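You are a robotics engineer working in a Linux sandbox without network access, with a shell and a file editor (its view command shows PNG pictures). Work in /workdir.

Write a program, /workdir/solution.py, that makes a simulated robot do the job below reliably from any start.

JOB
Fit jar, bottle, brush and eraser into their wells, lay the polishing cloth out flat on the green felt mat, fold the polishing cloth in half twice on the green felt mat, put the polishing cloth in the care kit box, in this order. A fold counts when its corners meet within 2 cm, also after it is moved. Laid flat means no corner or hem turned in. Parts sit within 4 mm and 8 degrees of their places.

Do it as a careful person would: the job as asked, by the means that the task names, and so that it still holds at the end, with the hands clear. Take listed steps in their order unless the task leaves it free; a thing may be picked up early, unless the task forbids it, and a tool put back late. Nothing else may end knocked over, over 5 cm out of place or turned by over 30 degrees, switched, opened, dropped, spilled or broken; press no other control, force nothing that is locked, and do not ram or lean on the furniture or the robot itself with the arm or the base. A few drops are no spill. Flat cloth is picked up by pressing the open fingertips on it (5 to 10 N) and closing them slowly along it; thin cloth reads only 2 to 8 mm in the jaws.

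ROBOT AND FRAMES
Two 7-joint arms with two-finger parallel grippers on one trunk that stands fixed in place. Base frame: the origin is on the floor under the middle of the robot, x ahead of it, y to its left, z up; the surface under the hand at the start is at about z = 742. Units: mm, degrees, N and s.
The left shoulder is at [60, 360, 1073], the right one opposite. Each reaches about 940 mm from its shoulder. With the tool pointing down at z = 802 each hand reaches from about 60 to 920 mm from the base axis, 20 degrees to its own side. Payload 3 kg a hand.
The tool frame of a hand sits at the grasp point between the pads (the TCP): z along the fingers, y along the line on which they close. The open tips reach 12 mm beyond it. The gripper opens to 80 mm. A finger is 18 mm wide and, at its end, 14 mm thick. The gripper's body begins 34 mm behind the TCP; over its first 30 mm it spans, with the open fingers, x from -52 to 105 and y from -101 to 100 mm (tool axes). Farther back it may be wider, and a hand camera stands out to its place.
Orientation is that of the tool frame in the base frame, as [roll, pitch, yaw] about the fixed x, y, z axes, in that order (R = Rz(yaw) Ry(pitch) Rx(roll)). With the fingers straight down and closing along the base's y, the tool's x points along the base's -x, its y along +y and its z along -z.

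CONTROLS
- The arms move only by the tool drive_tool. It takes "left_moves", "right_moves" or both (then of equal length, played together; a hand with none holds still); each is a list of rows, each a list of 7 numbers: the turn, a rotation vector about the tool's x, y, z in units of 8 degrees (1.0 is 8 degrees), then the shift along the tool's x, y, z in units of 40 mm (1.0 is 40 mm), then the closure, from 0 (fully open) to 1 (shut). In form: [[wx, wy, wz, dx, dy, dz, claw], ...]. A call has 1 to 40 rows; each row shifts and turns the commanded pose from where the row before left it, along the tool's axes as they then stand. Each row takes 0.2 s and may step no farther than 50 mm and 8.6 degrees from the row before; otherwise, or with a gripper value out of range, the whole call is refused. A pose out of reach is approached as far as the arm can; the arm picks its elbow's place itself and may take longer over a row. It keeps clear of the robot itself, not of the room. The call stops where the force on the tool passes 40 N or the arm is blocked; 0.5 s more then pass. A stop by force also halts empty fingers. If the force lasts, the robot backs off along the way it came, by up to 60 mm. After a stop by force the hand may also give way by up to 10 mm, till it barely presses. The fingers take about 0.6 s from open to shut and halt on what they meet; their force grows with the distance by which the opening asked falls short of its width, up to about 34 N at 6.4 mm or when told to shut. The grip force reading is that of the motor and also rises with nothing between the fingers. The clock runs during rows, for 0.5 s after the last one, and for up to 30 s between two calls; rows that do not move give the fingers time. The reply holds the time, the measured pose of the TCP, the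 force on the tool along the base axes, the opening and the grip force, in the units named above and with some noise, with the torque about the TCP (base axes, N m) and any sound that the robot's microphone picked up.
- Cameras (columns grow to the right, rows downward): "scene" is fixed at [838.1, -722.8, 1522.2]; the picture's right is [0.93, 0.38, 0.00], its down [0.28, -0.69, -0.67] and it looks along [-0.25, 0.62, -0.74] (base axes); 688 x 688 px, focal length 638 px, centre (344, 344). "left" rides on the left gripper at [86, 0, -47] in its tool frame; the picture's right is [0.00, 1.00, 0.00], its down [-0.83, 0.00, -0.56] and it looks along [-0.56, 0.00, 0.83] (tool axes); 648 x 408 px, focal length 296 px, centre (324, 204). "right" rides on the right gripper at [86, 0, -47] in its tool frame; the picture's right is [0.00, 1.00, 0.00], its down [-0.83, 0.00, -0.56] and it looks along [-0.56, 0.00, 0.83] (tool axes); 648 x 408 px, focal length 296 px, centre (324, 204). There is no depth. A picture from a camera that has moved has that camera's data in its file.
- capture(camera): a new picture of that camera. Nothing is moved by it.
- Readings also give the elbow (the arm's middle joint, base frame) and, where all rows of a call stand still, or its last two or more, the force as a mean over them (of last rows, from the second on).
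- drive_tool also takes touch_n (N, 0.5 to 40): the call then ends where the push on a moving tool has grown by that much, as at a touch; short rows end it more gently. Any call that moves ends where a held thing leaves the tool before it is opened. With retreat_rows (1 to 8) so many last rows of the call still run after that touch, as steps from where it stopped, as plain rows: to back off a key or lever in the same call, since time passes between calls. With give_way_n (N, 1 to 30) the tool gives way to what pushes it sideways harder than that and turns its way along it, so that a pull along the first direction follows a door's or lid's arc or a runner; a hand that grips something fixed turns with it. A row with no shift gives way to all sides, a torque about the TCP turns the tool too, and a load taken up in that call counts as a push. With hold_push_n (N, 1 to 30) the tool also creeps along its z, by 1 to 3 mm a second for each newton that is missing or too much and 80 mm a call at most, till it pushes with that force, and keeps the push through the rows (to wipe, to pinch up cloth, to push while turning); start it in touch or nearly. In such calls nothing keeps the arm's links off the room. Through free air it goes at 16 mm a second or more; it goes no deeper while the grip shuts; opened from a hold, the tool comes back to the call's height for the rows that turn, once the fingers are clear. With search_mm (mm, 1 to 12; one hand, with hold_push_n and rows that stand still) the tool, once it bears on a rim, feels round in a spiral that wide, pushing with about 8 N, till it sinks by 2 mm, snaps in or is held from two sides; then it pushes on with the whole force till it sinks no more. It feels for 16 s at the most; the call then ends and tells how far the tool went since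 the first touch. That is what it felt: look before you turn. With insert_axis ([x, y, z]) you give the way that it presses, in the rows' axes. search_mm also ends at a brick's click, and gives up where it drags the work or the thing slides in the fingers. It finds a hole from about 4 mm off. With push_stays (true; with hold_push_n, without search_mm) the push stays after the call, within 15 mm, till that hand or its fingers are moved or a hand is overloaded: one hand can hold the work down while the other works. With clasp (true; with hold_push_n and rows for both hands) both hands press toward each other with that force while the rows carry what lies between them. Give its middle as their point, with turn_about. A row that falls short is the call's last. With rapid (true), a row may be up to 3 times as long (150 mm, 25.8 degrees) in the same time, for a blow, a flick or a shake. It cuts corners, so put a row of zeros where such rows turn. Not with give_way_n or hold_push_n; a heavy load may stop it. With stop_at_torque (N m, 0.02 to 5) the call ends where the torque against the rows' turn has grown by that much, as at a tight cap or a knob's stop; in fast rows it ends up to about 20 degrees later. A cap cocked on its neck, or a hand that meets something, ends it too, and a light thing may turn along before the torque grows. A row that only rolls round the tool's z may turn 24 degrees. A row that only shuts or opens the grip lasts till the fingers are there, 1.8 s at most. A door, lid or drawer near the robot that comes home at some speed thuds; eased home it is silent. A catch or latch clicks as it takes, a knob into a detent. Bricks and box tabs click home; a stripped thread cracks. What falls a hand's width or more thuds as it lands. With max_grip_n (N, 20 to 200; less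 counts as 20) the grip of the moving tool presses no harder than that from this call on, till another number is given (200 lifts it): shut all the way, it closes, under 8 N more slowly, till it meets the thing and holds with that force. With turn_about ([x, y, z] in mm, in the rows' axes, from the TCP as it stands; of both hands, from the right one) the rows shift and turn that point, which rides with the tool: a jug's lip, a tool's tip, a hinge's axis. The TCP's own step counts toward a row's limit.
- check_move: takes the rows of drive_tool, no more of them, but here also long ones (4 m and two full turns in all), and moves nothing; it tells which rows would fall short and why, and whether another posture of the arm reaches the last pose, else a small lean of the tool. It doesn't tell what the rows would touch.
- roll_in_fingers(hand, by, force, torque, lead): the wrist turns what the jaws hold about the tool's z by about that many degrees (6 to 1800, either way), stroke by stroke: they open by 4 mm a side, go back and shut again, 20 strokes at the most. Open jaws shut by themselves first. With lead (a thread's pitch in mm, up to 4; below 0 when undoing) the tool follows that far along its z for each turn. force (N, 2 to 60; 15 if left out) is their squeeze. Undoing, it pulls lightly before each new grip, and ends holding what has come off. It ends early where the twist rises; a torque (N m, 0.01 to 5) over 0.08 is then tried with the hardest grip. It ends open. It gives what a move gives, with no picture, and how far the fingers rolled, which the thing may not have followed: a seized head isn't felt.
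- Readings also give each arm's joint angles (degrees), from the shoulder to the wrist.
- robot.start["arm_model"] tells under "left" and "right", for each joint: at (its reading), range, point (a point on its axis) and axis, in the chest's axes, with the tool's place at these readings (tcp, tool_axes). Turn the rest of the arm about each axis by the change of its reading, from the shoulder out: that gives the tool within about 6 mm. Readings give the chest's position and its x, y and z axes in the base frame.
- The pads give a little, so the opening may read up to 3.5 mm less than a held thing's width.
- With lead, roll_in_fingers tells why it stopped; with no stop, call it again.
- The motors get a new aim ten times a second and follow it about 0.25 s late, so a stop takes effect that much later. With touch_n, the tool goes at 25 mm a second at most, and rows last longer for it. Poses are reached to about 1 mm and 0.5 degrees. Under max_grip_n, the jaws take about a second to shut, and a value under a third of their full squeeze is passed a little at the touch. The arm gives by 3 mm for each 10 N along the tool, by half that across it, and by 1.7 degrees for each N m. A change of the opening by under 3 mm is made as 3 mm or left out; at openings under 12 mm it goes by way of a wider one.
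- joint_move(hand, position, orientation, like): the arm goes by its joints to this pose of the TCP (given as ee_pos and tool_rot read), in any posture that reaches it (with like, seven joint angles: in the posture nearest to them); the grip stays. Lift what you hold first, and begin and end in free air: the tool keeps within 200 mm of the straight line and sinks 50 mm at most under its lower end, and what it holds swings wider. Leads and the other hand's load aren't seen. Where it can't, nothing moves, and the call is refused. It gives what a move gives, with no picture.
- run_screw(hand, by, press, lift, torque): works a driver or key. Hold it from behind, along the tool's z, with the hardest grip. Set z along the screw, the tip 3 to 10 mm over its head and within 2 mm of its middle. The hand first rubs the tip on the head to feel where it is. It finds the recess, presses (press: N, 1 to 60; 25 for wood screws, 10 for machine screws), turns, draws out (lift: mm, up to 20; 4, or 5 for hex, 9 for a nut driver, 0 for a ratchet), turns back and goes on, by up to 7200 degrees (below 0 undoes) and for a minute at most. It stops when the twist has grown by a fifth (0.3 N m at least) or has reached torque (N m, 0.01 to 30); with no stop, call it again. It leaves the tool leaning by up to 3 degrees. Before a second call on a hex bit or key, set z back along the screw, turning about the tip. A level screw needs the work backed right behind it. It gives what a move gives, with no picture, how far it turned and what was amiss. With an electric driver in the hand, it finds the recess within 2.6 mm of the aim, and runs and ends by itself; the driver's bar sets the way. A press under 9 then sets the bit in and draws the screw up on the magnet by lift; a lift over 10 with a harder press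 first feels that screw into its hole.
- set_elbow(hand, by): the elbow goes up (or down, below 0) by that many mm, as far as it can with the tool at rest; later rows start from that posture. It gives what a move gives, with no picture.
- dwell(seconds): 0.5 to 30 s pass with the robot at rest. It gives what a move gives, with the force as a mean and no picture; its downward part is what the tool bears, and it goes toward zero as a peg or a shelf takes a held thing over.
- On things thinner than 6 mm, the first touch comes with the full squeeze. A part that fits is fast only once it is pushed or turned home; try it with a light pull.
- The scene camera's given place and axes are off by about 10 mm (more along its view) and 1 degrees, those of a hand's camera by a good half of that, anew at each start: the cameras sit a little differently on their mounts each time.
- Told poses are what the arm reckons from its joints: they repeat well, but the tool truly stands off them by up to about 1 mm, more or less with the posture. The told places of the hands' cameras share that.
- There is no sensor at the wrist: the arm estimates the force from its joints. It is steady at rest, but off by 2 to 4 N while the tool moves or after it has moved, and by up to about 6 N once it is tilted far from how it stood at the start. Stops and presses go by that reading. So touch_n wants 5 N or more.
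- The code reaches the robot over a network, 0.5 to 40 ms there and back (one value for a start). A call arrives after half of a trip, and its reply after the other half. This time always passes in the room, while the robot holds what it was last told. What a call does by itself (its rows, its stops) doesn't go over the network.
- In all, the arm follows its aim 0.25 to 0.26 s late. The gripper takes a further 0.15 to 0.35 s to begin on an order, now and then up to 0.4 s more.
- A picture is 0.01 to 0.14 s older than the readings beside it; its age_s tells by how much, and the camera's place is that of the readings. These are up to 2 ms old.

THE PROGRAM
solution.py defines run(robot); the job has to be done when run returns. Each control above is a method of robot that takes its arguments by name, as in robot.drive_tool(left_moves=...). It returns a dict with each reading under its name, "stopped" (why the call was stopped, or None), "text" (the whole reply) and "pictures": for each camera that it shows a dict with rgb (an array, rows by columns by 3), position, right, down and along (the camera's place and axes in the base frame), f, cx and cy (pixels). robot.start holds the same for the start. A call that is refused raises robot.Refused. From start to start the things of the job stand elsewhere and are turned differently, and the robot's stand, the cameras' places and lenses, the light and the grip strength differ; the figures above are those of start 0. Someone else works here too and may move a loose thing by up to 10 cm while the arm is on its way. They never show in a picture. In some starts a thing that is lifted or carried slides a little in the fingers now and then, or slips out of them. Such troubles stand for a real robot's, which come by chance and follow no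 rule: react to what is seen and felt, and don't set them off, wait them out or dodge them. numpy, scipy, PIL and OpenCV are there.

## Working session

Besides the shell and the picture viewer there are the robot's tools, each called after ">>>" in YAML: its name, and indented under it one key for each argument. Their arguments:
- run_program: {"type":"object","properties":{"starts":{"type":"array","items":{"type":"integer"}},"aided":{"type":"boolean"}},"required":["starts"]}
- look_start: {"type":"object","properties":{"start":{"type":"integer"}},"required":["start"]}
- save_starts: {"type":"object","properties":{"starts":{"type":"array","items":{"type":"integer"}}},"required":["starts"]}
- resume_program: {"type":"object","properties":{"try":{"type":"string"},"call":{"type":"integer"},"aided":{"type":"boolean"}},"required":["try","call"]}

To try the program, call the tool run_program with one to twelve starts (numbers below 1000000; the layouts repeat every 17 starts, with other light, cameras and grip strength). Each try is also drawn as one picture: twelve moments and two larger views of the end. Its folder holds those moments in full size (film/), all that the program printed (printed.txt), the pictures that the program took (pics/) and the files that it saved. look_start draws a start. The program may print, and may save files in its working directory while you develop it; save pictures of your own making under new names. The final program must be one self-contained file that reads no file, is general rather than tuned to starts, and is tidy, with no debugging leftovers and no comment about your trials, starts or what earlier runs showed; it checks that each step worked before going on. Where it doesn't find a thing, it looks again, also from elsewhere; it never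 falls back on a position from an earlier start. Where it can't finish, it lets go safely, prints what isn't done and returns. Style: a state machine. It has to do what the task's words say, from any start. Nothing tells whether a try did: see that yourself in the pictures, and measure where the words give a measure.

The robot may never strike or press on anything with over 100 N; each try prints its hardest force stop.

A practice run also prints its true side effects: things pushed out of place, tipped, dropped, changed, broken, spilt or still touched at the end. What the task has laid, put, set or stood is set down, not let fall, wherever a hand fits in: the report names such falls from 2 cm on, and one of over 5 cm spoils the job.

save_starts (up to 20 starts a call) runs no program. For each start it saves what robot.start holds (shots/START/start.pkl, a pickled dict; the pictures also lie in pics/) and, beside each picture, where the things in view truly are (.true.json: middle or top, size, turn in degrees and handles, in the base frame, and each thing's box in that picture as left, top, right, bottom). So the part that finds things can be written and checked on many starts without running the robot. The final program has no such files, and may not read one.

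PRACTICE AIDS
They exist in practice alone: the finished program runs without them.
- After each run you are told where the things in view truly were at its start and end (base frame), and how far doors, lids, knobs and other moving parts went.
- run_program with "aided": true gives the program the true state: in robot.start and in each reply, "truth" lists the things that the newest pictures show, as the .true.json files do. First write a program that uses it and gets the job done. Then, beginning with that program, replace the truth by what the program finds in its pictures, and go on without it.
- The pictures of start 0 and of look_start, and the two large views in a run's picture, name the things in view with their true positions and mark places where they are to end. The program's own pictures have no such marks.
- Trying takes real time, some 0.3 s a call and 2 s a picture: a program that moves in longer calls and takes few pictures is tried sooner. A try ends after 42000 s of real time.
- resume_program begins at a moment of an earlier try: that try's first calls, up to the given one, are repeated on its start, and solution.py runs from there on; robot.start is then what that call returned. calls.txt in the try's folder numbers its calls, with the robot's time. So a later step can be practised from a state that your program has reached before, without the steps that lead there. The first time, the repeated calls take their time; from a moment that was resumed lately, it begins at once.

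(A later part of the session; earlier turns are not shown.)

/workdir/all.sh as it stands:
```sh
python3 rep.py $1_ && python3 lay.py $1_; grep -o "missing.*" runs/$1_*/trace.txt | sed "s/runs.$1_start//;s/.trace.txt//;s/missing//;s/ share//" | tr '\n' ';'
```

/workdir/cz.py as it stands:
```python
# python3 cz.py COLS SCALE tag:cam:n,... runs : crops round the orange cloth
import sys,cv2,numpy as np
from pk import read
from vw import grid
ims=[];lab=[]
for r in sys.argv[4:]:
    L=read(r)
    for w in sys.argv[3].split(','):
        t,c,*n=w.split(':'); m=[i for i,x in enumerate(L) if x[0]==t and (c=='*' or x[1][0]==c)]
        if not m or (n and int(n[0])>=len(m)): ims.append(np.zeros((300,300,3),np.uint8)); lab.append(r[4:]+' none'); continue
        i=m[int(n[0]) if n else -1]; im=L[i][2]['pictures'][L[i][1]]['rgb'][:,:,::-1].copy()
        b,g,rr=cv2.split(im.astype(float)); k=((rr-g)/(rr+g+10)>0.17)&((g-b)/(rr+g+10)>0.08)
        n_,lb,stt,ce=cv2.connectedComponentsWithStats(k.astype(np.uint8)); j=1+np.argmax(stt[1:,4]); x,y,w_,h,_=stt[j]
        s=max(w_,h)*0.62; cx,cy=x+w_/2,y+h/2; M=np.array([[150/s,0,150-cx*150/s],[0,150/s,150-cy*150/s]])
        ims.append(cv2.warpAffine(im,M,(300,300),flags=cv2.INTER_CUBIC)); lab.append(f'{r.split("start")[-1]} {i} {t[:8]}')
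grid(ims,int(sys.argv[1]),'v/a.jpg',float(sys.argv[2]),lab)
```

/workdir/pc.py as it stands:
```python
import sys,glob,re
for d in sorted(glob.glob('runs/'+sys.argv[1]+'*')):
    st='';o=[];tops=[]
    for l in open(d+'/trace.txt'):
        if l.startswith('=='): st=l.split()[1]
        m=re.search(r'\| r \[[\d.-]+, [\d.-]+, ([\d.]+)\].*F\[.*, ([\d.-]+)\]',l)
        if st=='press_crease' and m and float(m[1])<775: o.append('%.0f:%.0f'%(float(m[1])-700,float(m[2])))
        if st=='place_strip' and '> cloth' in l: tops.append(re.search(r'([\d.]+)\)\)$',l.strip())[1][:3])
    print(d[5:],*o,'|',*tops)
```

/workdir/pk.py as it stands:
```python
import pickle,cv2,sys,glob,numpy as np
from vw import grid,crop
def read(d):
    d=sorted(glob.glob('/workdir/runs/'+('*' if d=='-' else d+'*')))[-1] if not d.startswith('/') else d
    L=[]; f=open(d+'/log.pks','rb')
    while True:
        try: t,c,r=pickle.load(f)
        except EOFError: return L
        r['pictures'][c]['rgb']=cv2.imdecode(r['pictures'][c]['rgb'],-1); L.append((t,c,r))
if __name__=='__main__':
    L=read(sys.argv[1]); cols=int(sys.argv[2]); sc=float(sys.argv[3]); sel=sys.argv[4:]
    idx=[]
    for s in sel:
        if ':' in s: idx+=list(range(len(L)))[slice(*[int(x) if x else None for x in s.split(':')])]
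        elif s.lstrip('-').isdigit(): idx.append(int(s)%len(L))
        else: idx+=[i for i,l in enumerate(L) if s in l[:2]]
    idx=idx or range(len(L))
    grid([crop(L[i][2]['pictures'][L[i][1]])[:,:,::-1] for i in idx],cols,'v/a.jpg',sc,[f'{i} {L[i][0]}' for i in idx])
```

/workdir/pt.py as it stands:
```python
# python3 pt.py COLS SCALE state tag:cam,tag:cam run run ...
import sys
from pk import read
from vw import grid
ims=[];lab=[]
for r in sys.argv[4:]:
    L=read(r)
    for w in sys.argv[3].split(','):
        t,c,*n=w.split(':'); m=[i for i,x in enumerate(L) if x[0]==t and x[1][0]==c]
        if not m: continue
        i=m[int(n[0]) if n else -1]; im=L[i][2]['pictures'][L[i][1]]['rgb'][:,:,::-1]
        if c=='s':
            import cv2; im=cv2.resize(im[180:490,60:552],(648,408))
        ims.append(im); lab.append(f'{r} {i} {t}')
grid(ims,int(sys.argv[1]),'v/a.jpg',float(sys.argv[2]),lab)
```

>>> run_program:
  starts: [414,415,416,417,418,419,420,421,422,423,429,430]
  aided: true

```text
start 414: the program ran to its end; ended at 425 s after 286 calls; force stops 0; side effects: none; picture: runs/151_start414/film.png
truly, at the start (base frame, mm): shoe cream jar middle [612.0, 60.0, 763.0], turned 175.0 degrees; sole wash bottle middle [605.0, -69.0, 788.0], turned 27.0 degrees; polish brush middle [724.0, -10.0, 760.0], turned 103.0 degrees; suede eraser middle [579.0, -191.0, 758.0], turned 137.0 degrees; polishing cloth middle [695.0, 201.0, 753.0], its own corners [[602.0, 300.0, 744.0], [516.0, 198.0, 743.0], [795.0, 133.0, 743.0], [871.0, 219.0, 750.0]], 39% lying open; green felt mat top [710.0, -65.0, 742.0], turned 90.0 degrees; care kit box top [616.0, -370.0, 746.0], turned -90.0 degrees; care kit box middle [655.0, -370.0, 755.0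], turned -90.0 degrees; harbour style block middle [642.0, 495.0, 754.0], turned -87.0 degrees; number one cube middle [580.0, 490.0, 754.0], turned -96.0 degrees; sale header middle [780.0, 510.0, 781.0], turned -90.0 degrees
truly, at the end (base frame, mm): shoe cream jar middle [757.0, -304.0, 771.0], turned 175.0 degrees; sole wash bottle middle [758.0, -362.0, 796.0], turned 27.0 degrees; polish brush middle [773.0, -428.0, 768.0], turned 89.0 degrees; suede eraser middle [735.0, -428.0, 766.0], turned -90.0 degrees; polishing cloth middle [589.0, -342.0, 750.0], its own corners [[516.0, -271.0, 747.0], [521.0, -271.0, 757.0], [517.0, -271.0, 750.0], [516.0, -271.0, 749.0]], 27% lying open; green felt mat top [710.0, -65.0, 742.0], turned 90.0 degrees; care kit box top [616.0, -370.0, 746.0], turned -90.0 degrees; number one cube middle [580.0, 490.0, 754.0], turned -96.0 degrees; harbour style block middle [642.0, 495.0, 754.0], turned -87.0 degrees; care kit box middle [655.0, -370.0, 755.0], turned -90.0 degrees; sale header middle [780.0, 510.0, 781.0], turned -90.0 degrees; header rack middle [780.0, 510.0, 750.0], turned -90.0 degrees
smooth_cloth smooth_cloth centre_cloth fold_once press_crease fold_twice square_packet take_packet stow_packet check_packet jog_packet check_packet check_parts Done.

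start 415: the program ran to its end; ended at 430 s after 310 calls; force stops 0; side effects: none; picture: runs/151_start415/film.png
truly, at the start (base frame, mm): shoe cream jar middle [579.0, 15.0, 763.0], turned 118.0 degrees; sole wash bottle middle [666.0, -116.0, 788.0], turned -130.0 degrees; polish brush middle [592.0, -187.0, 760.0], turned 101.0 degrees; suede eraser middle [764.0, -23.0, 758.0], turned 144.0 degrees; polishing cloth middle [734.0, 223.0, 753.0], its own corners [[632.0, 314.0, 744.0], [555.0, 205.0, 743.0], [839.0, 164.0, 743.0], [907.0, 257.0, 749.0]], 39% lying open; green felt mat top [710.0, -65.0, 742.0], turned 90.0 degrees; care kit box top [616.0, -370.0, 746.0], turned -90.0 degrees; care kit box middle [655.0, -370.0, 755.0], turned -90.0 degrees; number one cube middle [580.0, 490.0, 754.0], turned -96.0 degrees; harbour style block middle [642.0, 495.0, 754.0], turned -87.0 degrees; sale header middle [780.0, 510.0, 781.0], turned -90.0 degrees
truly, at the end (base frame, mm): shoe cream jar middle [756.0, -304.0, 771.0], turned 118.0 degrees; sole wash bottle middle [758.0, -362.0, 796.0], turned -130.0 degrees; polish brush middle [773.0, -427.0, 768.0], turned 90.0 degrees; suede eraser middle [735.0, -428.0, 766.0], turned 90.0 degrees; polishing cloth middle [588.0, -342.0, 750.0], its own corners [[516.0, -272.0, 747.0], [520.0, -272.0, 757.0], [516.0, -273.0, 757.0], [516.0, -280.0, 749.0]], 26% lying open; green felt mat top [710.0, -65.0, 742.0], turned 90.0 degrees; care kit box top [616.0, -370.0, 746.0], turned -90.0 degrees; number one cube middle [580.0, 490.0, 754.0], turned -96.0 degrees; dune style block middle [580.0, 580.0, 754.0], turned -90.0 degrees; harbour style block middle [642.0, 495.0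, 754.0], turned -87.0 degrees; number zero cube middle [642.0, 580.0, 754.0], turned -82.0 degrees; care kit box middle [655.0, -370.0, 755.0], turned -90.0 degrees; meadow style block middle [704.0, 580.0, 754.0], turned -88.0 degrees; sale header middle [780.0, 510.0, 781.0], turned -90.0 degrees; header rack middle [780.0, 510.0, 750.0], turned -90.0 degrees
smooth_cloth smooth_cloth centre_cloth fold_once press_crease fold_twice square_packet take_packet stow_packet check_packet jog_packet check_packet check_parts Done.

start 416: the program ran to its end; ended at 572 s after 402 calls; force stops 0; side effects: none; picture: runs/151_start416/film.png
truly, at the start (base frame, mm): shoe cream jar middle [708.0, 9.0, 763.0], turned -91.0 degrees; sole wash bottle middle [650.0, 121.0, 788.0], turned -131.0 degrees; polish brush middle [580.0, 39.0, 760.0], turned 120.0 degrees; suede eraser middle [791.0, -45.0, 758.0], turned 76.0 degrees; polishing cloth middle [785.0, 337.0, 753.0], its own corners [[663.0, 399.0, 744.0], [617.0, 274.0, 743.0], [902.0, 307.0, 743.0], [945.0, 412.0, 750.0]], 39% lying open; green felt mat top [760.0, 35.0, 742.0], turned 90.0 degrees; care kit box top [666.0, -270.0, 746.0], turned -90.0 degrees; care kit box middle [705.0, -270.0, 755.0], turned -90.0 degrees; number one cube middle [630.0, 590.0, 754.0], turned -96.0 degrees; harbour style block middle [692.0, 595.0, 754.0], turned -87.0 degrees; dune style block middle [630.0, 680.0, 754.0], turned -90.0 degrees; sale header middle [830.0, 610.0, 781.0], turned -90.0 degrees
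truly, at the end (base frame, mm): shoe cream jar middle [808.0, -203.0, 771.0], turned -91.0 degrees; sole wash bottle middle [808.0, -262.0, 796.0], turned -131.0 degrees; polish brush middle [823.0, -329.0, 768.0], turned 90.0 degrees; suede eraser middle [785.0, -328.0, 766.0], turned 90.0 degrees; polishing cloth middle [639.0, -243.0, 750.0], its own corners [[566.0, -170.0, 747.0], [567.0, -175.0, 755.0], [566.0, -172.0, 750.0], [566.0, -173.0, 749.0]], 26% lying open; green felt mat top [760.0, 35.0, 742.0], turned 90.0 degrees; care kit box top [666.0, -270.0, 746.0], turned -90.0 degrees; care kit box middle [705.0, -270.0, 755.0], turned -90.0 degrees
search_part smooth_cloth smooth_cloth centre_cloth fold_once press_crease fold_twice smooth_strip fold_twice smooth_strip fold_twice square_packet take_packet stow_packet check_packet jog_packet check_packet check_parts Done.

start 417: the program ran to its end; ended at 874 s after 593 calls; force stops 2, the hardest at 48 N; side effects: none; picture: runs/151_start417/film.png
truly, at the start (base frame, mm): shoe cream jar middle [517.0, 16.0, 763.0], turned 84.0 degrees; sole wash bottle middle [618.0, -121.0, 788.0], turned 137.0 degrees; polish brush middle [494.0, -106.0, 760.0], turned -112.0 degrees; suede eraser middle [749.0, -63.0, 758.0], turned -34.0 degrees; polishing cloth middle [725.0, 167.0, 753.0], its own corners [[631.0, 264.0, 744.0], [546.0, 163.0, 743.0], [826.0, 99.0, 743.0], [900.0, 189.0, 748.0]], 39% lying open; green felt mat top [710.0, -115.0, 742.0], turned 90.0 degrees; care kit box top [616.0, -420.0, 746.0], turned -90.0 degrees; care kit box middle [655.0, -420.0, 755.0], turned -90.0 degrees; number one cube middle [580.0, 440.0, 754.0], turned -96.0 degrees
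truly, at the end (base frame, mm): shoe cream jar middle [758.0, -354.0, 771.0], turned 84.0 degrees; sole wash bottle middle [758.0, -412.0, 796.0], turned 137.0 degrees; polish brush middle [773.0, -479.0, 768.0], turned -90.0 degrees; suede eraser middle [735.0, -478.0, 766.0], turned -90.0 degrees; polishing cloth middle [593.0, -392.0, 752.0], its own corners [[516.0, -321.0, 747.0], [530.0, -322.0, 753.0], [515.0, -327.0, 770.0], [535.0, -323.0, 749.0]], 26% lying open; green felt mat top [710.0, -115.0, 742.0], turned 90.0 degrees; care kit box top [616.0, -420.0, 746.0], turned -90.0 degrees; number one cube middle [580.0, 440.0, 754.0], turned -96.0 degrees; harbour style block middle [642.0, 445.0, 754.0], turned -87.0 degrees; number zero cube middle [642.0, 530.0, 754.0], turned -82.0 degrees; care kit box middle [655.0, -420.0, 755.0], turned -90.0 degrees; meadow style block middle [704.0, 530.0, 754.0], turned -88.0 degrees; sale header middle [780.0, 460.0, 781.0], turned -90.0 degrees; header rack middle [780.0, 460.0, 750.0], turned -90.0 degrees
inspect_part smooth_cloth smooth_cloth centre_cloth fold_once press_crease fold_twice smooth_strip fold_twice smooth_strip fold_twice smooth_strip fold_twice smooth_strip fold_twice smooth_strip fold_twice smooth_strip fold_twice square_packet take_packet stow_packet check_packet jog_packet check_packet check_parts Done.

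start 418: the program ran to its end; ended at 538 s after 369 calls; force stops 0; side effects: none; picture: runs/151_start418/film.png
truly, at the start (base frame, mm): shoe cream jar middle [737.0, -102.0, 763.0], turned 55.0 degrees; sole wash bottle middle [649.0, -152.0, 788.0], turned -33.0 degrees; polish brush middle [583.0, -143.0, 760.0], turned -86.0 degrees; suede eraser middle [587.0, -61.0, 758.0], turned -165.0 degrees; polishing cloth middle [727.0, 243.0, 753.0], its own corners [[623.0, 332.0, 744.0], [550.0, 220.0, 743.0], [834.0, 187.0, 743.0], [899.0, 280.0, 749.0]], 39% lying open; green felt mat top [710.0, -15.0, 742.0], turned 90.0 degrees; care kit box top [616.0, -320.0, 746.0], turned -90.0 degrees; care kit box middle [655.0, -320.0, 755.0], turned -90.0 degrees
truly, at the end (base frame, mm): shoe cream jar middle [758.0, -253.0, 771.0], turned 54.0 degrees; sole wash bottle middle [758.0, -311.0, 796.0], turned -33.0 degrees; polish brush middle [773.0, -378.0, 768.0], turned -90.0 degrees; suede eraser middle [735.0, -377.0, 766.0], turned 90.0 degrees; polishing cloth middle [588.0, -291.0, 750.0], its own corners [[516.0, -220.0, 747.0], [520.0, -221.0, 756.0], [516.0, -222.0, 750.0], [516.0, -220.0, 749.0]], 27% lying open; green felt mat top [710.0, -15.0, 742.0], turned 90.0 degrees; care kit box top [616.0, -320.0, 746.0], turned -90.0 degrees; number one cube middle [580.0, 540.0, 754.0], turned -96.0 degrees; harbour style block middle [642.0, 545.0, 754.0], turned -87.0 degrees; dune style block middle [580.0, 630.0, 754.0], turned -90.0 degrees; care kit box middle [655.0, -320.0, 755.0], turned -90.0 degrees; number zero cube middle [642.0, 630.0, 754.0], turned -82.0 degrees; meadow style block middle [704.0, 630.0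, 754.0], turned -88.0 degrees; sale header middle [780.0, 560.0, 781.0], turned -90.0 degrees
smooth_cloth smooth_cloth centre_cloth fold_once press_crease fold_twice smooth_strip fold_twice smooth_strip fold_twice square_packet take_packet stow_packet check_packet jog_packet check_packet check_parts Done.

start 419: the program ran to its end; ended at 412 s after 287 calls; force stops 0; side effects: none; picture: runs/151_start419/film.png
truly, at the start (base frame, mm): shoe cream jar middle [764.0, -85.0, 763.0], turned 102.0 degrees; sole wash bottle middle [612.0, 65.0, 788.0], turned -176.0 degrees; polish brush middle [702.0, -7.0, 760.0], turned -34.0 degrees; suede eraser middle [555.0, 121.0, 758.0], turned -164.0 degrees; polishing cloth middle [719.0, 317.0, 753.0], its own corners [[605.0, 393.0, 744.0], [543.0, 277.0, 743.0], [832.0, 273.0, 743.0], [884.0, 377.0, 748.0]], 39% lying open; green felt mat top [710.0, 35.0, 742.0], turned 90.0 degrees; care kit box top [616.0, -270.0, 746.0], turned -90.0 degrees; care kit box middle [655.0, -270.0, 755.0], turned -90.0 degrees
truly, at the end (base frame, mm): shoe cream jar middle [757.0, -203.0, 771.0], turned 99.0 degrees; sole wash bottle middle [757.0, -262.0, 796.0], turned -176.0 degrees; polish brush middle [773.0, -327.0, 768.0], turned -90.0 degrees; suede eraser middle [735.0, -327.0, 766.0], turned 90.0 degrees; polishing cloth middle [590.0, -242.0, 750.0], its own corners [[516.0, -172.0, 747.0], [520.0, -173.0, 756.0], [516.0, -172.0, 753.0], [516.0, -174.0, 750.0]], 27% lying open; green felt mat top [710.0, 35.0, 742.0], turned 90.0 degrees; care kit box top [616.0, -270.0, 746.0], turned -90.0 degrees; number one cube middle [580.0, 590.0, 754.0], turned -96.0 degrees; harbour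 style block middle [642.0, 595.0, 754.0], turned -87.0 degrees; dune style block middle [580.0, 680.0, 754.0], turned -90.0 degrees; care kit box middle [655.0, -270.0, 755.0], turned -90.0 degrees; number zero cube middle [642.0, 680.0, 754.0], turned -82.0 degrees
smooth_cloth smooth_cloth centre_cloth fold_once press_crease fold_twice square_packet take_packet stow_packet check_packet jog_packet check_packet check_parts Done.

start 420: the program ran to its end; ended at 588 s after 415 calls; force stops 0; side effects: none; picture: runs/151_start420/film.png
truly, at the start (base frame, mm): shoe cream jar middle [666.0, 25.0, 763.0], turned -87.0 degrees; sole wash bottle middle [520.0, -205.0, 788.0], turned 9.0 degrees; polish brush middle [651.0, -115.0, 760.0], turned 160.0 degrees; suede eraser middle [566.0, -117.0, 758.0], turned -175.0 degrees; polishing cloth middle [714.0, 209.0, 753.0], its own corners [[621.0, 310.0, 744.0], [534.0, 209.0, 743.0], [813.0, 140.0, 743.0], [889.0, 227.0, 749.0]], 39% lying open; green felt mat top [710.0, -65.0, 742.0], turned 90.0 degrees; care kit box top [616.0, -370.0, 746.0], turned -90.0 degrees; care kit box middle [655.0, -370.0, 755.0], turned -90.0 degrees; number one cube middle [580.0, 490.0, 754.0], turned -96.0 degrees; harbour style block middle [642.0, 495.0, 754.0], turned -87.0 degrees
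truly, at the end (base frame, mm): shoe cream jar middle [758.0, -303.0, 771.0], turned -87.0 degrees; sole wash bottle middle [758.0, -362.0, 796.0], turned 8.0 degrees; polish brush middle [773.0, -427.0, 768.0], turned -90.0 degrees; suede eraser middle [735.0, -428.0, 766.0], turned 90.0 degrees; polishing cloth middle [590.0, -342.0, 751.0], its own corners [[518.0, -270.0, 747.0], [521.0, -272.0, 759.0], [516.0, -275.0, 752.0], [516.0, -271.0, 749.0]], 27% lying open; green felt mat top [710.0, -65.0, 742.0], turned 90.0 degrees; care kit box top [616.0, -370.0, 746.0], turned -90.0 degrees; number one cube middle [580.0, 490.0, 754.0], turned -96.0 degrees; dune style block middle [580.0, 580.0, 754.0], turned -90.0 degrees; harbour style block middle [642.0, 495.0, 754.0], turned -87.0 degrees; number zero cube middle [642.0, 580.0, 754.0], turned -82.0 degrees; care kit box middle [655.0, -370.0, 755.0], turned -90.0 degrees; meadow style block middle [704.0, 580.0, 754.0], turned -88.0 degrees; sale header middle [780.0, 510.0, 781.0], turned -90.0 degrees; header rack middle [780.0, 510.0, 750.0], turned -90.0 degrees
inspect_part smooth_cloth smooth_cloth centre_cloth fold_once press_crease fold_twice smooth_strip fold_twice smooth_strip fold_twice square_packet take_packet stow_packet check_packet jog_packet check_packet check_parts Done.

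start 421: the program ran to its end; ended at 482 s after 318 calls; force stops 0; side effects: none; picture: runs/151_start421/film.png
truly, at the start (base frame, mm): shoe cream jar middle [706.0, 69.0, 763.0], turned 170.0 degrees; sole wash bottle middle [784.0, -78.0, 788.0], turned -11.0 degrees; polish brush middle [726.0, -147.0, 760.0], turned -179.0 degrees; suede eraser middle [636.0, 81.0, 758.0], turned 128.0 degrees; polishing cloth middle [753.0, 277.0, 753.0], its own corners [[628.0, 332.0, 744.0], [587.0, 206.0, 743.0], [872.0, 253.0, 743.0], [907.0, 364.0, 749.0]], 39% lying open; green felt mat top [760.0, -15.0, 742.0], turned 90.0 degrees; care kit box top [666.0, -320.0, 746.0], turned -90.0 degrees; care kit box middle [705.0, -320.0, 755.0], turned -90.0 degrees; number one cube middle [630.0, 540.0, 754.0], turned -96.0 degrees; harbour style block middle [692.0, 545.0, 754.0], turned -87.0 degrees
truly, at the end (base frame, mm): shoe cream jar middle [808.0, -254.0, 771.0], turned 170.0 degrees; sole wash bottle middle [808.0, -312.0, 796.0], turned -11.0 degrees; polish brush middle [822.0, -378.0, 768.0], turned -90.0 degrees; suede eraser middle [785.0, -378.0, 766.0], turned 90.0 degrees; polishing cloth middle [638.0, -292.0, 750.0], its own corners [[566.0, -221.0, 747.0], [575.0, -222.0, 755.0], [568.0, -221.0, 754.0], [566.0, -221.0, 749.0]], 26% lying open; green felt mat top [760.0, -15.0, 742.0], turned 90.0 degrees; care kit box top [666.0, -320.0, 746.0], turned -90.0 degrees; number one cube middle [630.0, 540.0, 754.0], turned -96.0 degrees; dune style block middle [630.0, 630.0, 754.0], turned -90.0 degrees; harbour style block middle [692.0, 545.0, 754.0], turned -87.0 degrees; number zero cube middle [692.0, 630.0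, 754.0], turned -82.0 degrees; care kit box middle [705.0, -320.0, 755.0], turned -90.0 degrees
inspect_part smooth_cloth smooth_cloth centre_cloth fold_once press_crease fold_twice square_packet take_packet stow_packet check_packet jog_packet check_packet check_parts Done.

start 422: the program ran to its end; ended at 525 s after 346 calls; force stops 0; side effects: none; picture: runs/151_start422/film.png
truly, at the start (base frame, mm): shoe cream jar middle [715.0, -62.0, 763.0], turned 164.0 degrees; sole wash bottle middle [607.0, -32.0, 788.0], turned -163.0 degrees; polish brush middle [508.0, -128.0, 760.0], turned 117.0 degrees; suede eraser middle [784.0, -142.0, 758.0], turned -76.0 degrees; polishing cloth middle [694.0, 143.0, 753.0], its own corners [[587.0, 227.0, 744.0], [517.0, 114.0, 743.0], [805.0, 93.0, 743.0], [864.0, 192.0, 750.0]], 39% lying open; green felt mat top [710.0, -115.0, 742.0], turned 90.0 degrees; care kit box top [616.0, -420.0, 746.0], turned -90.0 degrees; number one cube middle [580.0, 440.0, 754.0], turned -96.0 degrees; harbour style block middle [642.0, 445.0, 754.0], turned -87.0 degrees; care kit box middle [655.0, -420.0, 755.0], turned -90.0 degrees; sale header middle [780.0, 460.0, 781.0], turned -90.0 degrees; dune style block middle [580.0, 530.0, 754.0], turned -90.0 degrees; number zero cube middle [642.0, 530.0, 754.0], turned -82.0 degrees; header rack middle [780.0, 460.0, 750.0], turned -90.0 degrees
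truly, at the end (base frame, mm): shoe cream jar middle [758.0, -354.0, 771.0], turned 164.0 degrees; sole wash bottle middle [756.0, -412.0, 796.0], turned -160.0 degrees; polish brush middle [773.0, -479.0, 768.0], turned -90.0 degrees; suede eraser middle [736.0, -478.0, 766.0], turned -90.0 degrees; polishing cloth middle [590.0, -392.0, 750.0], its own corners [[526.0, -321.0, 747.0], [524.0, -324.0, 755.0], [518.0, -326.0, 754.0], [516.0, -321.0, 748.0]], 28% lying open; green felt mat top [710.0, -115.0, 742.0], turned 90.0 degrees; care kit box top [616.0, -420.0, 746.0], turned -90.0 degrees; number one cube middle [580.0, 440.0, 754.0], turned -96.0 degrees; dune style block middle [580.0, 530.0, 754.0], turned -90.0 degrees; harbour style block middle [642.0, 445.0, 754.0], turned -87.0 degrees; number zero cube middle [642.0, 530.0, 754.0], turned -82.0 degrees; care kit box middle [655.0, -420.0, 755.0], turned -90.0 degrees; meadow style block middle [704.0, 530.0, 754.0], turned -88.0 degrees; sale header middle [780.0, 460.0, 781.0], turned -90.0 degrees; header rack middle [780.0, 460.0, 750.0], turned -90.0 degrees
inspect_part inspect_part inspect_part smooth_cloth smooth_cloth centre_cloth fold_once press_crease fold_twice square_packet take_packet stow_packet check_packet jog_packet check_packet check_parts Done.

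start 423: the program ran to its end; ended at 409 s after 290 calls; force stops 0; side effects: none; picture: runs/151_start423/film.png
truly, at the start (base frame, mm): shoe cream jar middle [718.0, -70.0, 763.0], turned -51.0 degrees; sole wash bottle middle [577.0, 77.0, 788.0], turned -21.0 degrees; polish brush middle [578.0, -12.0, 760.0], turned -5.0 degrees; suede eraser middle [709.0, 53.0, 758.0], turned -177.0 degrees; polishing cloth middle [725.0, 266.0, 753.0], its own corners [[624.0, 358.0, 744.0], [546.0, 250.0, 743.0], [830.0, 207.0, 743.0], [899.0, 296.0, 750.0]], 39% lying open; green felt mat top [710.0, 35.0, 742.0], turned 90.0 degrees; care kit box top [616.0, -270.0, 746.0], turned -90.0 degrees; care kit box middle [655.0, -270.0, 755.0], turned -90.0 degrees
truly, at the end (base frame, mm): shoe cream jar middle [757.0, -204.0, 771.0], turned -20.0 degrees; sole wash bottle middle [758.0, -261.0, 796.0], turned -21.0 degrees; polish brush middle [773.0, -328.0, 768.0], turned 90.0 degrees; suede eraser middle [735.0, -327.0, 766.0], turned 90.0 degrees; polishing cloth middle [587.0, -241.0, 750.0], its own corners [[516.0, -171.0, 747.0], [520.0, -171.0, 757.0], [516.0, -171.0, 756.0], [516.0, -172.0, 749.0]], 26% lying open; green felt mat top [710.0, 35.0, 742.0], turned 90.0 degrees; care kit box top [616.0, -270.0, 746.0], turned -90.0 degrees; care kit box middle [655.0, -270.0, 755.0], turned -90.0 degrees
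inspect_part smooth_cloth smooth_cloth centre_cloth fold_once press_crease fold_twice square_packet take_packet stow_packet check_packet jog_packet check_packet check_parts Done.

start 429: the program ran to its end; ended at 434 s after 300 calls; force stops 0; side effects: none; picture: runs/151_start429/film.png
truly, at the start (base frame, mm): shoe cream jar middle [574.0, 50.0, 763.0], turned 173.0 degrees; sole wash bottle middle [753.0, 34.0, 788.0], turned 107.0 degrees; polish brush middle [727.0, -106.0, 760.0], turned 113.0 degrees; suede eraser middle [575.0, -182.0, 758.0], turned 45.0 degrees; polishing cloth middle [705.0, 216.0, 753.0], its own corners [[593.0, 294.0, 744.0], [530.0, 177.0, 743.0], [818.0, 170.0, 743.0], [873.0, 269.0, 750.0]], 38% lying open; green felt mat top [710.0, -65.0, 742.0], turned 90.0 degrees; care kit box top [616.0, -370.0, 746.0], turned -90.0 degrees; care kit box middle [655.0, -370.0, 755.0], turned -90.0 degrees; number one cube middle [580.0, 490.0, 754.0], turned -96.0 degrees; harbour style block middle [642.0, 495.0, 754.0], turned -87.0 degrees; dune style block middle [580.0, 580.0, 754.0], turned -90.0 degrees
truly, at the end (base frame, mm): shoe cream jar middle [757.0, -304.0, 771.0], turned 173.0 degrees; sole wash bottle middle [758.0, -361.0, 796.0], turned 107.0 degrees; polish brush middle [772.0, -428.0, 768.0], turned 90.0 degrees; suede eraser middle [735.0, -427.0, 766.0], turned 90.0 degrees; polishing cloth middle [590.0, -342.0, 750.0], its own corners [[527.0, -271.0, 747.0], [525.0, -280.0, 757.0], [516.0, -276.0, 750.0], [517.0, -271.0, 748.0]], 28% lying open; green felt mat top [710.0, -65.0, 742.0], turned 90.0 degrees; care kit box top [616.0, -370.0, 746.0], turned -90.0 degrees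; harbour style block middle [642.0, 495.0, 754.0], turned -87.0 degrees; care kit box middle [655.0, -370.0, 755.0], turned -90.0 degrees; sale header middle [780.0, 510.0, 781.0], turned -90.0 degrees
smooth_cloth smooth_cloth centre_cloth fold_once press_crease fold_twice square_packet take_packet stow_packet check_packet jog_packet check_packet check_parts Done.

start 430: the program ran to its end; ended at 550 s after 396 calls; force stops 0; side effects: none; picture: runs/151_start430/film.png
truly, at the start (base frame, mm): shoe cream jar middle [588.0, 87.0, 763.0], turned 40.0 degrees; sole wash bottle middle [768.0, -9.0, 788.0], turned -25.0 degrees; polish brush middle [497.0, -53.0, 760.0], turned 88.0 degrees; suede eraser middle [638.0, 172.0, 758.0], turned -173.0 degrees; polishing cloth middle [704.0, 322.0, 753.0], its own corners [[604.0, 415.0, 744.0], [526.0, 306.0, 743.0], [809.0, 261.0, 743.0], [877.0, 353.0, 747.0]], 39% lying open; green felt mat top [710.0, 35.0, 742.0], turned 90.0 degrees; care kit box top [616.0, -270.0, 746.0], turned -90.0 degrees; care kit box middle [655.0, -270.0, 755.0], turned -90.0 degrees
truly, at the end (base frame, mm): shoe cream jar middle [758.0, -205.0, 771.0], turned 37.0 degrees; sole wash bottle middle [758.0, -262.0, 796.0], turned -25.0 degrees; polish brush middle [773.0, -328.0, 768.0], turned 90.0 degrees; suede eraser middle [736.0, -328.0, 766.0], turned 90.0 degrees; polishing cloth middle [592.0, -241.0, 751.0], its own corners [[519.0, -171.0, 747.0], [523.0, -171.0, 756.0], [516.0, -171.0, 749.0], [518.0, -176.0, 748.0]], 27% lying open; green felt mat top [710.0, 35.0, 742.0], turned 90.0 degrees; care kit box top [616.0, -270.0, 746.0], turned -90.0 degrees; number one cube middle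 [580.0, 590.0, 754.0], turned -96.0 degrees; harbour style block middle [642.0, 595.0, 754.0], turned -87.0 degrees; dune style block middle [580.0, 680.0, 754.0], turned -90.0 degrees; care kit box middle [655.0, -270.0, 755.0], turned -90.0 degrees
stand_part inspect_part smooth_cloth smooth_cloth centre_cloth fold_once press_crease fold_twice smooth_strip fold_twice square_packet take_packet stow_packet check_packet jog_packet check_packet check_parts Done.
```

```bash
cd /workdir; sh all.sh 151; echo; python3 pc.py 151_; python3 cz.py 6 0.8 'place_packet:*:0' $(cd runs; ls -d 151_*)
```

```text
414 424s t4 i4 | sm2 ce F1 press_crease F2 tp jog | f1 12/2 6/4 | 6.2/7.4 | pp12 tp15 ck18 ck11 |  
415 430s t4 i5 | sm2 ce F1 press_crease F2 tp jog | f1 9/5 9/6 | 5.9/13.9 | pp16 tp18 ck20 ck12 |  
416 572s t4 i4 SEARCH | sm2 ce F1 press_crease F2 smooth_strip F2 smooth_strip F2 tp jog | f1 11/3 6/3 | 6.0/2.6 6.8/2.9 6.5/3.1 | pp13 tp12 ck16 ck9 |  
417 873s t5 i4 insp | sm2 ce F1 press_crease F2 smooth_strip F2 smooth_strip F2 smooth_strip F2 smooth_strip F2 smooth_strip F2 smooth_strip F2 tp jog | f1 8/10 11/13 | 2.6/3.8 3.2/3.2 3.8/3.5 9.9/3.2 3.5/3.2 3.5/4.2 3.8/3.8 | pp25 tp27 ck31 ck29 | F2#412 F2#413  
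418 537s t4 i4 | sm2 ce F1 press_crease F2 smooth_strip F2 smooth_strip F2 tp jog | f1 9/5 6/7 | 10.8/6.6 6.0/2.4 6.0/4.0 | pp12 tp9 ck18 ck9 |  
419 411s t4 i4 | sm2 ce F1 press_crease F2 tp jog | f1 8/5 6/7 | 5.5/3.2 | pp12 tp14 ck16 ck9 |  
420 587s t5 i4 insp | sm2 ce F1 press_crease F2 smooth_strip F2 smooth_strip F2 tp jog | f1 8/4 6/9 | 11.1/3.6 10.9/3.4 6.1/3.6 | pp19 tp15 ck20 ck12 |  
421 482s t5 i4 insp | sm2 ce F1 press_crease F2 tp jog | f1 8/4 9/6 | 6.3/3.1 | pp12 tp14 ck24 ck12 |  
422 525s t7 i4 insp insp insp | sm2 ce F1 press_crease F2 tp jog | f1 7/4 7/7 | 6.2/3.4 | pp12 tp12 ck26 ck11 |  
423 408s t5 i4 insp | sm2 ce F1 press_crease F2 tp jog | f1 9/6 7/7 | 5.9/6.3 | pp11 tp17 ck19 ck10 |  
429 434s t4 i4 | sm2 ce F1 press_crease F2 tp jog | f1 7/4 4/7 | 6.2/3.5 | pp20 tp23 ck33 ck15 |  
430 549s t5 i11 stand insp | sm2 ce F1 press_crease F2 smooth_strip F2 tp jog | f1 8/4 6/5 | 10.7/3.1 6.3/3.2 | pp14 tp17 ck13 ck10 |  
151 414    -3,  1  -5,  4  -6,  2 |  -9,  2 -13,  0 -16, -3 |   0,  0  -1, -1  -4, -4 | 15 18 11
151 415     0,  7  -4,  1  -6, -1 |  -9,  5 -13,  0 -16, -4 |  -6,  6  -1,  1  -3, -3 | 18 20 12
151 416    -2,  4  -2,  2  -4,  6 |  -7,  4  -8,  1 -14,  1 |  -2,  2  -1,  1  -4,  3 | 12 16 9
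151 417   -10,-11   7,  8  -7,-11 | -13,-14   2, 13 -10, -8 | -15,-12  -4,  5 -11, -9 | 27 31 29
151 418    -1, -1   1, -1  -1,  2 | -10,  4 -11,  6 -16,  1 |   0,  0  -1,  1  -4, -2 | 9 18 9
151 419    -1,  1   1,  4  -4,  0 |  -8,  4  -8, -1 -13, -4 |  -1,  1   0,  0  -4, -2 | 14 16 9
151 420    -1,  0   1,  8  -6,  4 | -10,  6 -12,  9 -16,  2 |   1,  2  -2,  5  -4, -1 | 15 20 12
151 421     0,  4  -1, -6  -4, -6 | -11,  6 -16,  1 -21, -4 |   0,  0  -1, -1  -7, -6 | 14 24 12
151 422    -1,  2  -2,  4  -6, -2 | -11,  6 -21,  9 -25,  3 |   7,  7   2,  9  -1,  4 | 12 26 11
151 423     1,  2  -3, -1  -5, -2 | -11,  5 -11,  3 -16, -1 |  -1,  1   0,  0  -3, -3 | 17 19 10
151 429    -4,  1  -7,  4 -19,  6 | -10,  7 -21, 14 -30,  9 |   7,  7   4, 11  -5,  8 | 23 33 15
151 430     4,  3  14,  6  11,  6 |  -6,  4   3,  0  -4, -4 |  -3,  4   2,  2  -3, -3 | 17 13 10
median     -1,  2  -2,  4  -5,  1 | -10,  5 -12,  2 -16, -2 |   0,  2  -1,  1  -4, -2 |
sd          3,  4   5,  4   6,  5 |   2,  5   7,  5   7,  4 |   5,  5   2,  4   2,  4 |
414: 8.9 0.267;415: 8.1 0.266;416: 8.1 0.277;417: 11.5 0.279;418: 9.4 0.276;419: 8.9 0.271;420: 14.4 0.275;421: 7.8 0.273;422: 7.2 0.266;423: 6.7 0.269;429: 9.4 0.259;430: 11.1 0.274;
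151_start414 60:2 56:5 61:2 57:6 60:2 56:6 60:2 56:6 | 762 757
151_start415 61:0 56:3 62:1 56:3 62:1 56:4 61:0 57:2 | 762 762 757
151_start416 59:1 56:8 60:2 56:7 59:4 56:9 59:2 56:9 | 762 762 756 759 759 759 759
151_start417 58:1 56:10 57:0 56:9 58:1 56:9 58:1 56:11 | 766 758 758 757 762 764 758 765 760
151_start418 58:-0 56:5 57:-2 56:6 58:-1 56:8 58:-1 56:7 | 762 756 759 760
151_start419 58:0 57:8 58:1 57:9 59:1 57:9 58:1 56:9 | 762 756
151_start420 58:2 56:10 57:1 56:11 58:0 56:10 58:0 56:10 | 762 762 756 760 759
151_start421 61:2 57:2 61:0 57:3 61:2 57:5 62:0 56:4 | 762 762 756
151_start422 58:2 56:7 58:-1 56:10 58:-1 56:9 58:-1 56:9 | 763 757
151_start423 61:-1 57:4 61:-0 57:5 61:0 57:5 60:1 57:5 | 762 756
151_start429 59:2 57:9 59:0 56:8 59:0 57:8 58:1 56:9 | 762 756
151_start430 61:-0 57:4 61:-0 56:3 61:0 56:4 61:-1 56:3 | 762 757 760
```

View /workdir/v/a.jpg

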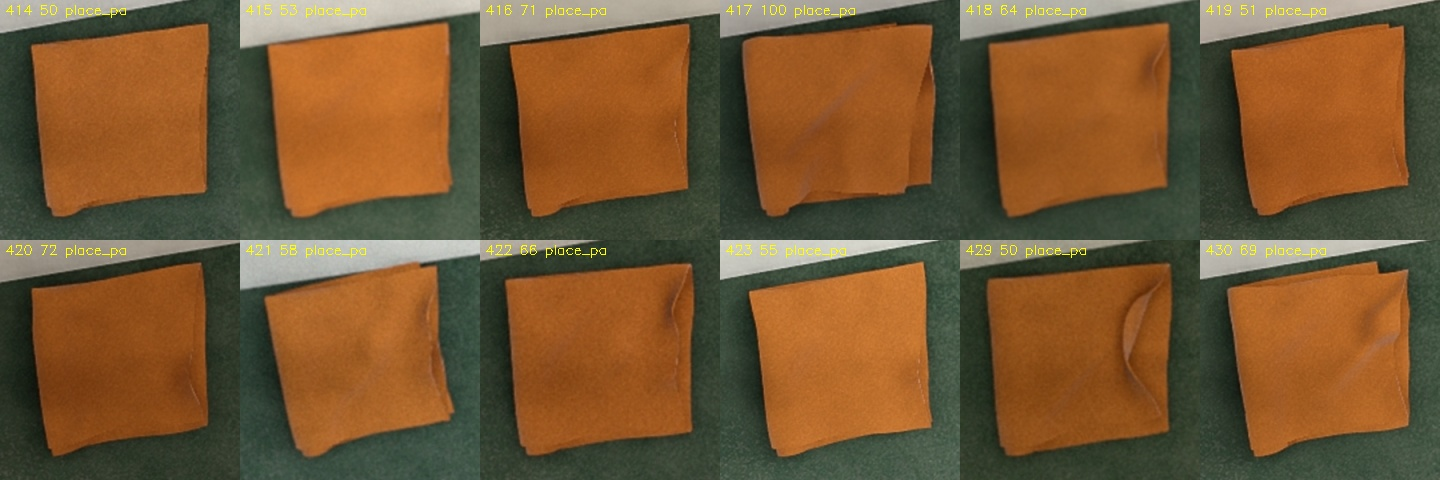

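```bash
cd /workdir; sed -n '/== fold_once/,/== place_packet/p' runs/151_start417/trace.txt | grep "> cloth\|==\|truth polishing" | cut -c1-200 | head -44; python3 pt.py 3 0.75 'pinched:l,pinched:r,place_strip:l:0,place_strip:l:1,fold_twice:l:0,fold_twice:r:0,smooth_strip:l:0,place_strip:l:2,fold_twice:l:1' 151_start417
```

```text
== fold_once  (after call 159)
     truth polishing cloth [[545, 253, 744], [531, -50, 743], [757, -72, 743], [807, 232, 743]] 0.84 762.0
== place_strip  (after call 176)
     truth polishing cloth [[672, 247, 743], [648, -57, 744], [640, -64, 745], [675, 239, 745]] 0.51 766.0
   > cloth share 0.512 yaw -2.6 [592.  99.] [[526, 257], [512, -50], [648, -58], [673, 246]] [307, 136, 305, 147, 338, 337] TRUE ([305, 11, 305, 9, 313, 297], (0.51, 766.0))
== press_crease  (after call 181)
== place_strip  (after call 203)
     truth polishing cloth [[672, 247, 743], [648, -57, 744], [640, -63, 744], [675, 239, 745]] 0.52 758.0
   > cloth share 0.531 yaw -5.0 [589.  98.] [[526, 255], [501, -48], [649, -57], [673, 246]] [304, 148, 304, 147, 335, 341] TRUE ([305, 10, 304, 9, 312, 297], (0.52, 758.0))
== place_strip  (after call 216)
     truth polishing cloth [[657, 278, 743], [656, -24, 744], [648, -32, 744], [659, 272, 745]] 0.52 758.0
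   > cloth share 0.532 yaw -0.3 [584. 124.] [[510, 279], [507, -29], [647, -33], [658, 277]] [308, 140, 310, 148, 341, 341] TRUE ([302, 11, 304, 7, 310, 296], (0.52, 758.0))
== fold_twice  (after call 219)
== smooth_strip  (after call 235)
     truth polishing cloth [[659, 274, 743], [633, -24, 750], [645, -12, 745], [661, 268, 745]] 0.49 765.0
   > cloth share 0.502 yaw -1.6 [584. 129.] [[513, 276], [513, -21], [653, -13], [660, 273]] [297, 140, 286, 147, 321, 329] TRUE ([299, 18, 280, 7, 286, 293], (0.49, 765.0))
     truth polishing cloth [[676, 200, 743], [652, -105, 745], [656, -108, 747], [679, 193, 744]] 0.52 758.0
   > cloth share 0.526 yaw -3.2 [597.  49.] [[531, 206], [515, -103], [658, -110], [677, 199]] [309, 143, 310, 146, 341, 343] TRUE ([306, 5, 302, 8, 309, 299], (0.52, 758.0))
== place_strip  (after call 259)
     truth polishing cloth [[662, 264, 743], [659, -43, 746], [660, -46, 748], [665, 257, 744]] 0.52 757.0
   > cloth share 0.530 yaw 0.0 [591. 107.] [[514, 258], [516, -50], [663, -47], [661, 265]] [308, 147, 312, 147, 339, 347] TRUE ([307, 4, 303, 8, 310, 300], (0.52, 757.0))
== fold_twice  (after call 262)
== smooth_strip  (after call 277)
     truth polishing cloth [[665, 258, 743], [653, -20, 754], [656, -15, 745], [668, 252, 745]] 0.47 762.0
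   > cloth share 0.496 yaw 0.0 [593. 114.] [[517, 255], [520, -41], [667, -25], [666, 258]] [296, 148, 283, 149, 318, 333] TRUE ([278, 11, 267, 7, 273, 273], (0.47, 762.0))
     truth polishing cloth [[661, 201, 743], [657, -95, 752], [652, -78, 745], [664, 195, 744]] 0.51 755.0
   > cloth share 0.521 yaw 0.5 [590.  47.] [[513, 195], [517, -114], [662, -97], [661, 202]] [309, 146, 299, 148, 328, 347] TRUE ([296, 19, 273, 7, 279, 290], (0.51, 755.0))
== place_strip  (after call 303)
     truth polishing cloth [[665, 264, 743], [659, -39, 751], [653, -24, 745], [667, 257, 744]] 0.52 762.0
   > cloth share 0.528 yaw -0.6 [592. 109.] [[518, 260], [514, -50], [661, -43], [666, 263]] [310, 147, 306, 148, 335, 348] TRUE ([303, 17, 281, 7, 288, 296], (0.52, 762.0))
== fold_twice  (after call 308)
== smooth_strip  (after call 324)
     truth polishing cloth [[677, 245, 743], [659, -14, 753], [653, -6, 746], [679, 239, 744]] 0.48 768.0
   > cloth share 0.485 yaw -2.6 [595. 110.] [[530, 254], [525, -42], [655, -27], [677, 245]] [296, 131, 273, 147, 308, 325] TRUE ([260, 12, 246, 6, 252, 254], (0.48, 768.0))
     truth polishing cloth [[655, 205, 743], [665, -82, 751], [655, -73, 745], [657, 199, 744]] 0.51 759.0
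   > cloth share 0.518 yaw 2.6 [589.  50.] [[506, 196], [522, -114], [669, -84], [655, 206]] [310, 150, 290, 149, 324, 347] TRUE ([287, 15, 272, 6, 278, 281], (0.51, 759.0))
== place_strip  (after call 350)
     truth polishing cloth [[665, 264, 743], [660, -39, 752], [660, -34, 753], [667, 258, 744]] 0.52 764.0
   > cloth share 0.531 yaw 0.0 [592. 108.] [[516, 259], [516, -53], [665, -40], [665, 264]] [312, 150, 304, 149, 334, 350] TRUE ([303, 5, 292, 6, 298, 297], (0.52, 764.0))
== fold_twice  (after call 355)
== smooth_strip  (after call 373)
     truth polishing cloth [[666, 254, 743], [639, -25, 755], [653, -37, 753], [668, 248, 744]] 0.48 772.0
   > cloth share 0.496 yaw -1.4 [593. 110.] [[518, 252], [528, -37], [658, -41], [666, 255]] [289, 130, 296, 148, 325, 323] TRUE ([281, 19, 286, 6, 291, 275], (0.48, 772.0))
     truth polishing cloth [[663, 208, 743], [642, -81, 749], [656, -100, 747], [665, 202, 744]] 0.5 759.0
```

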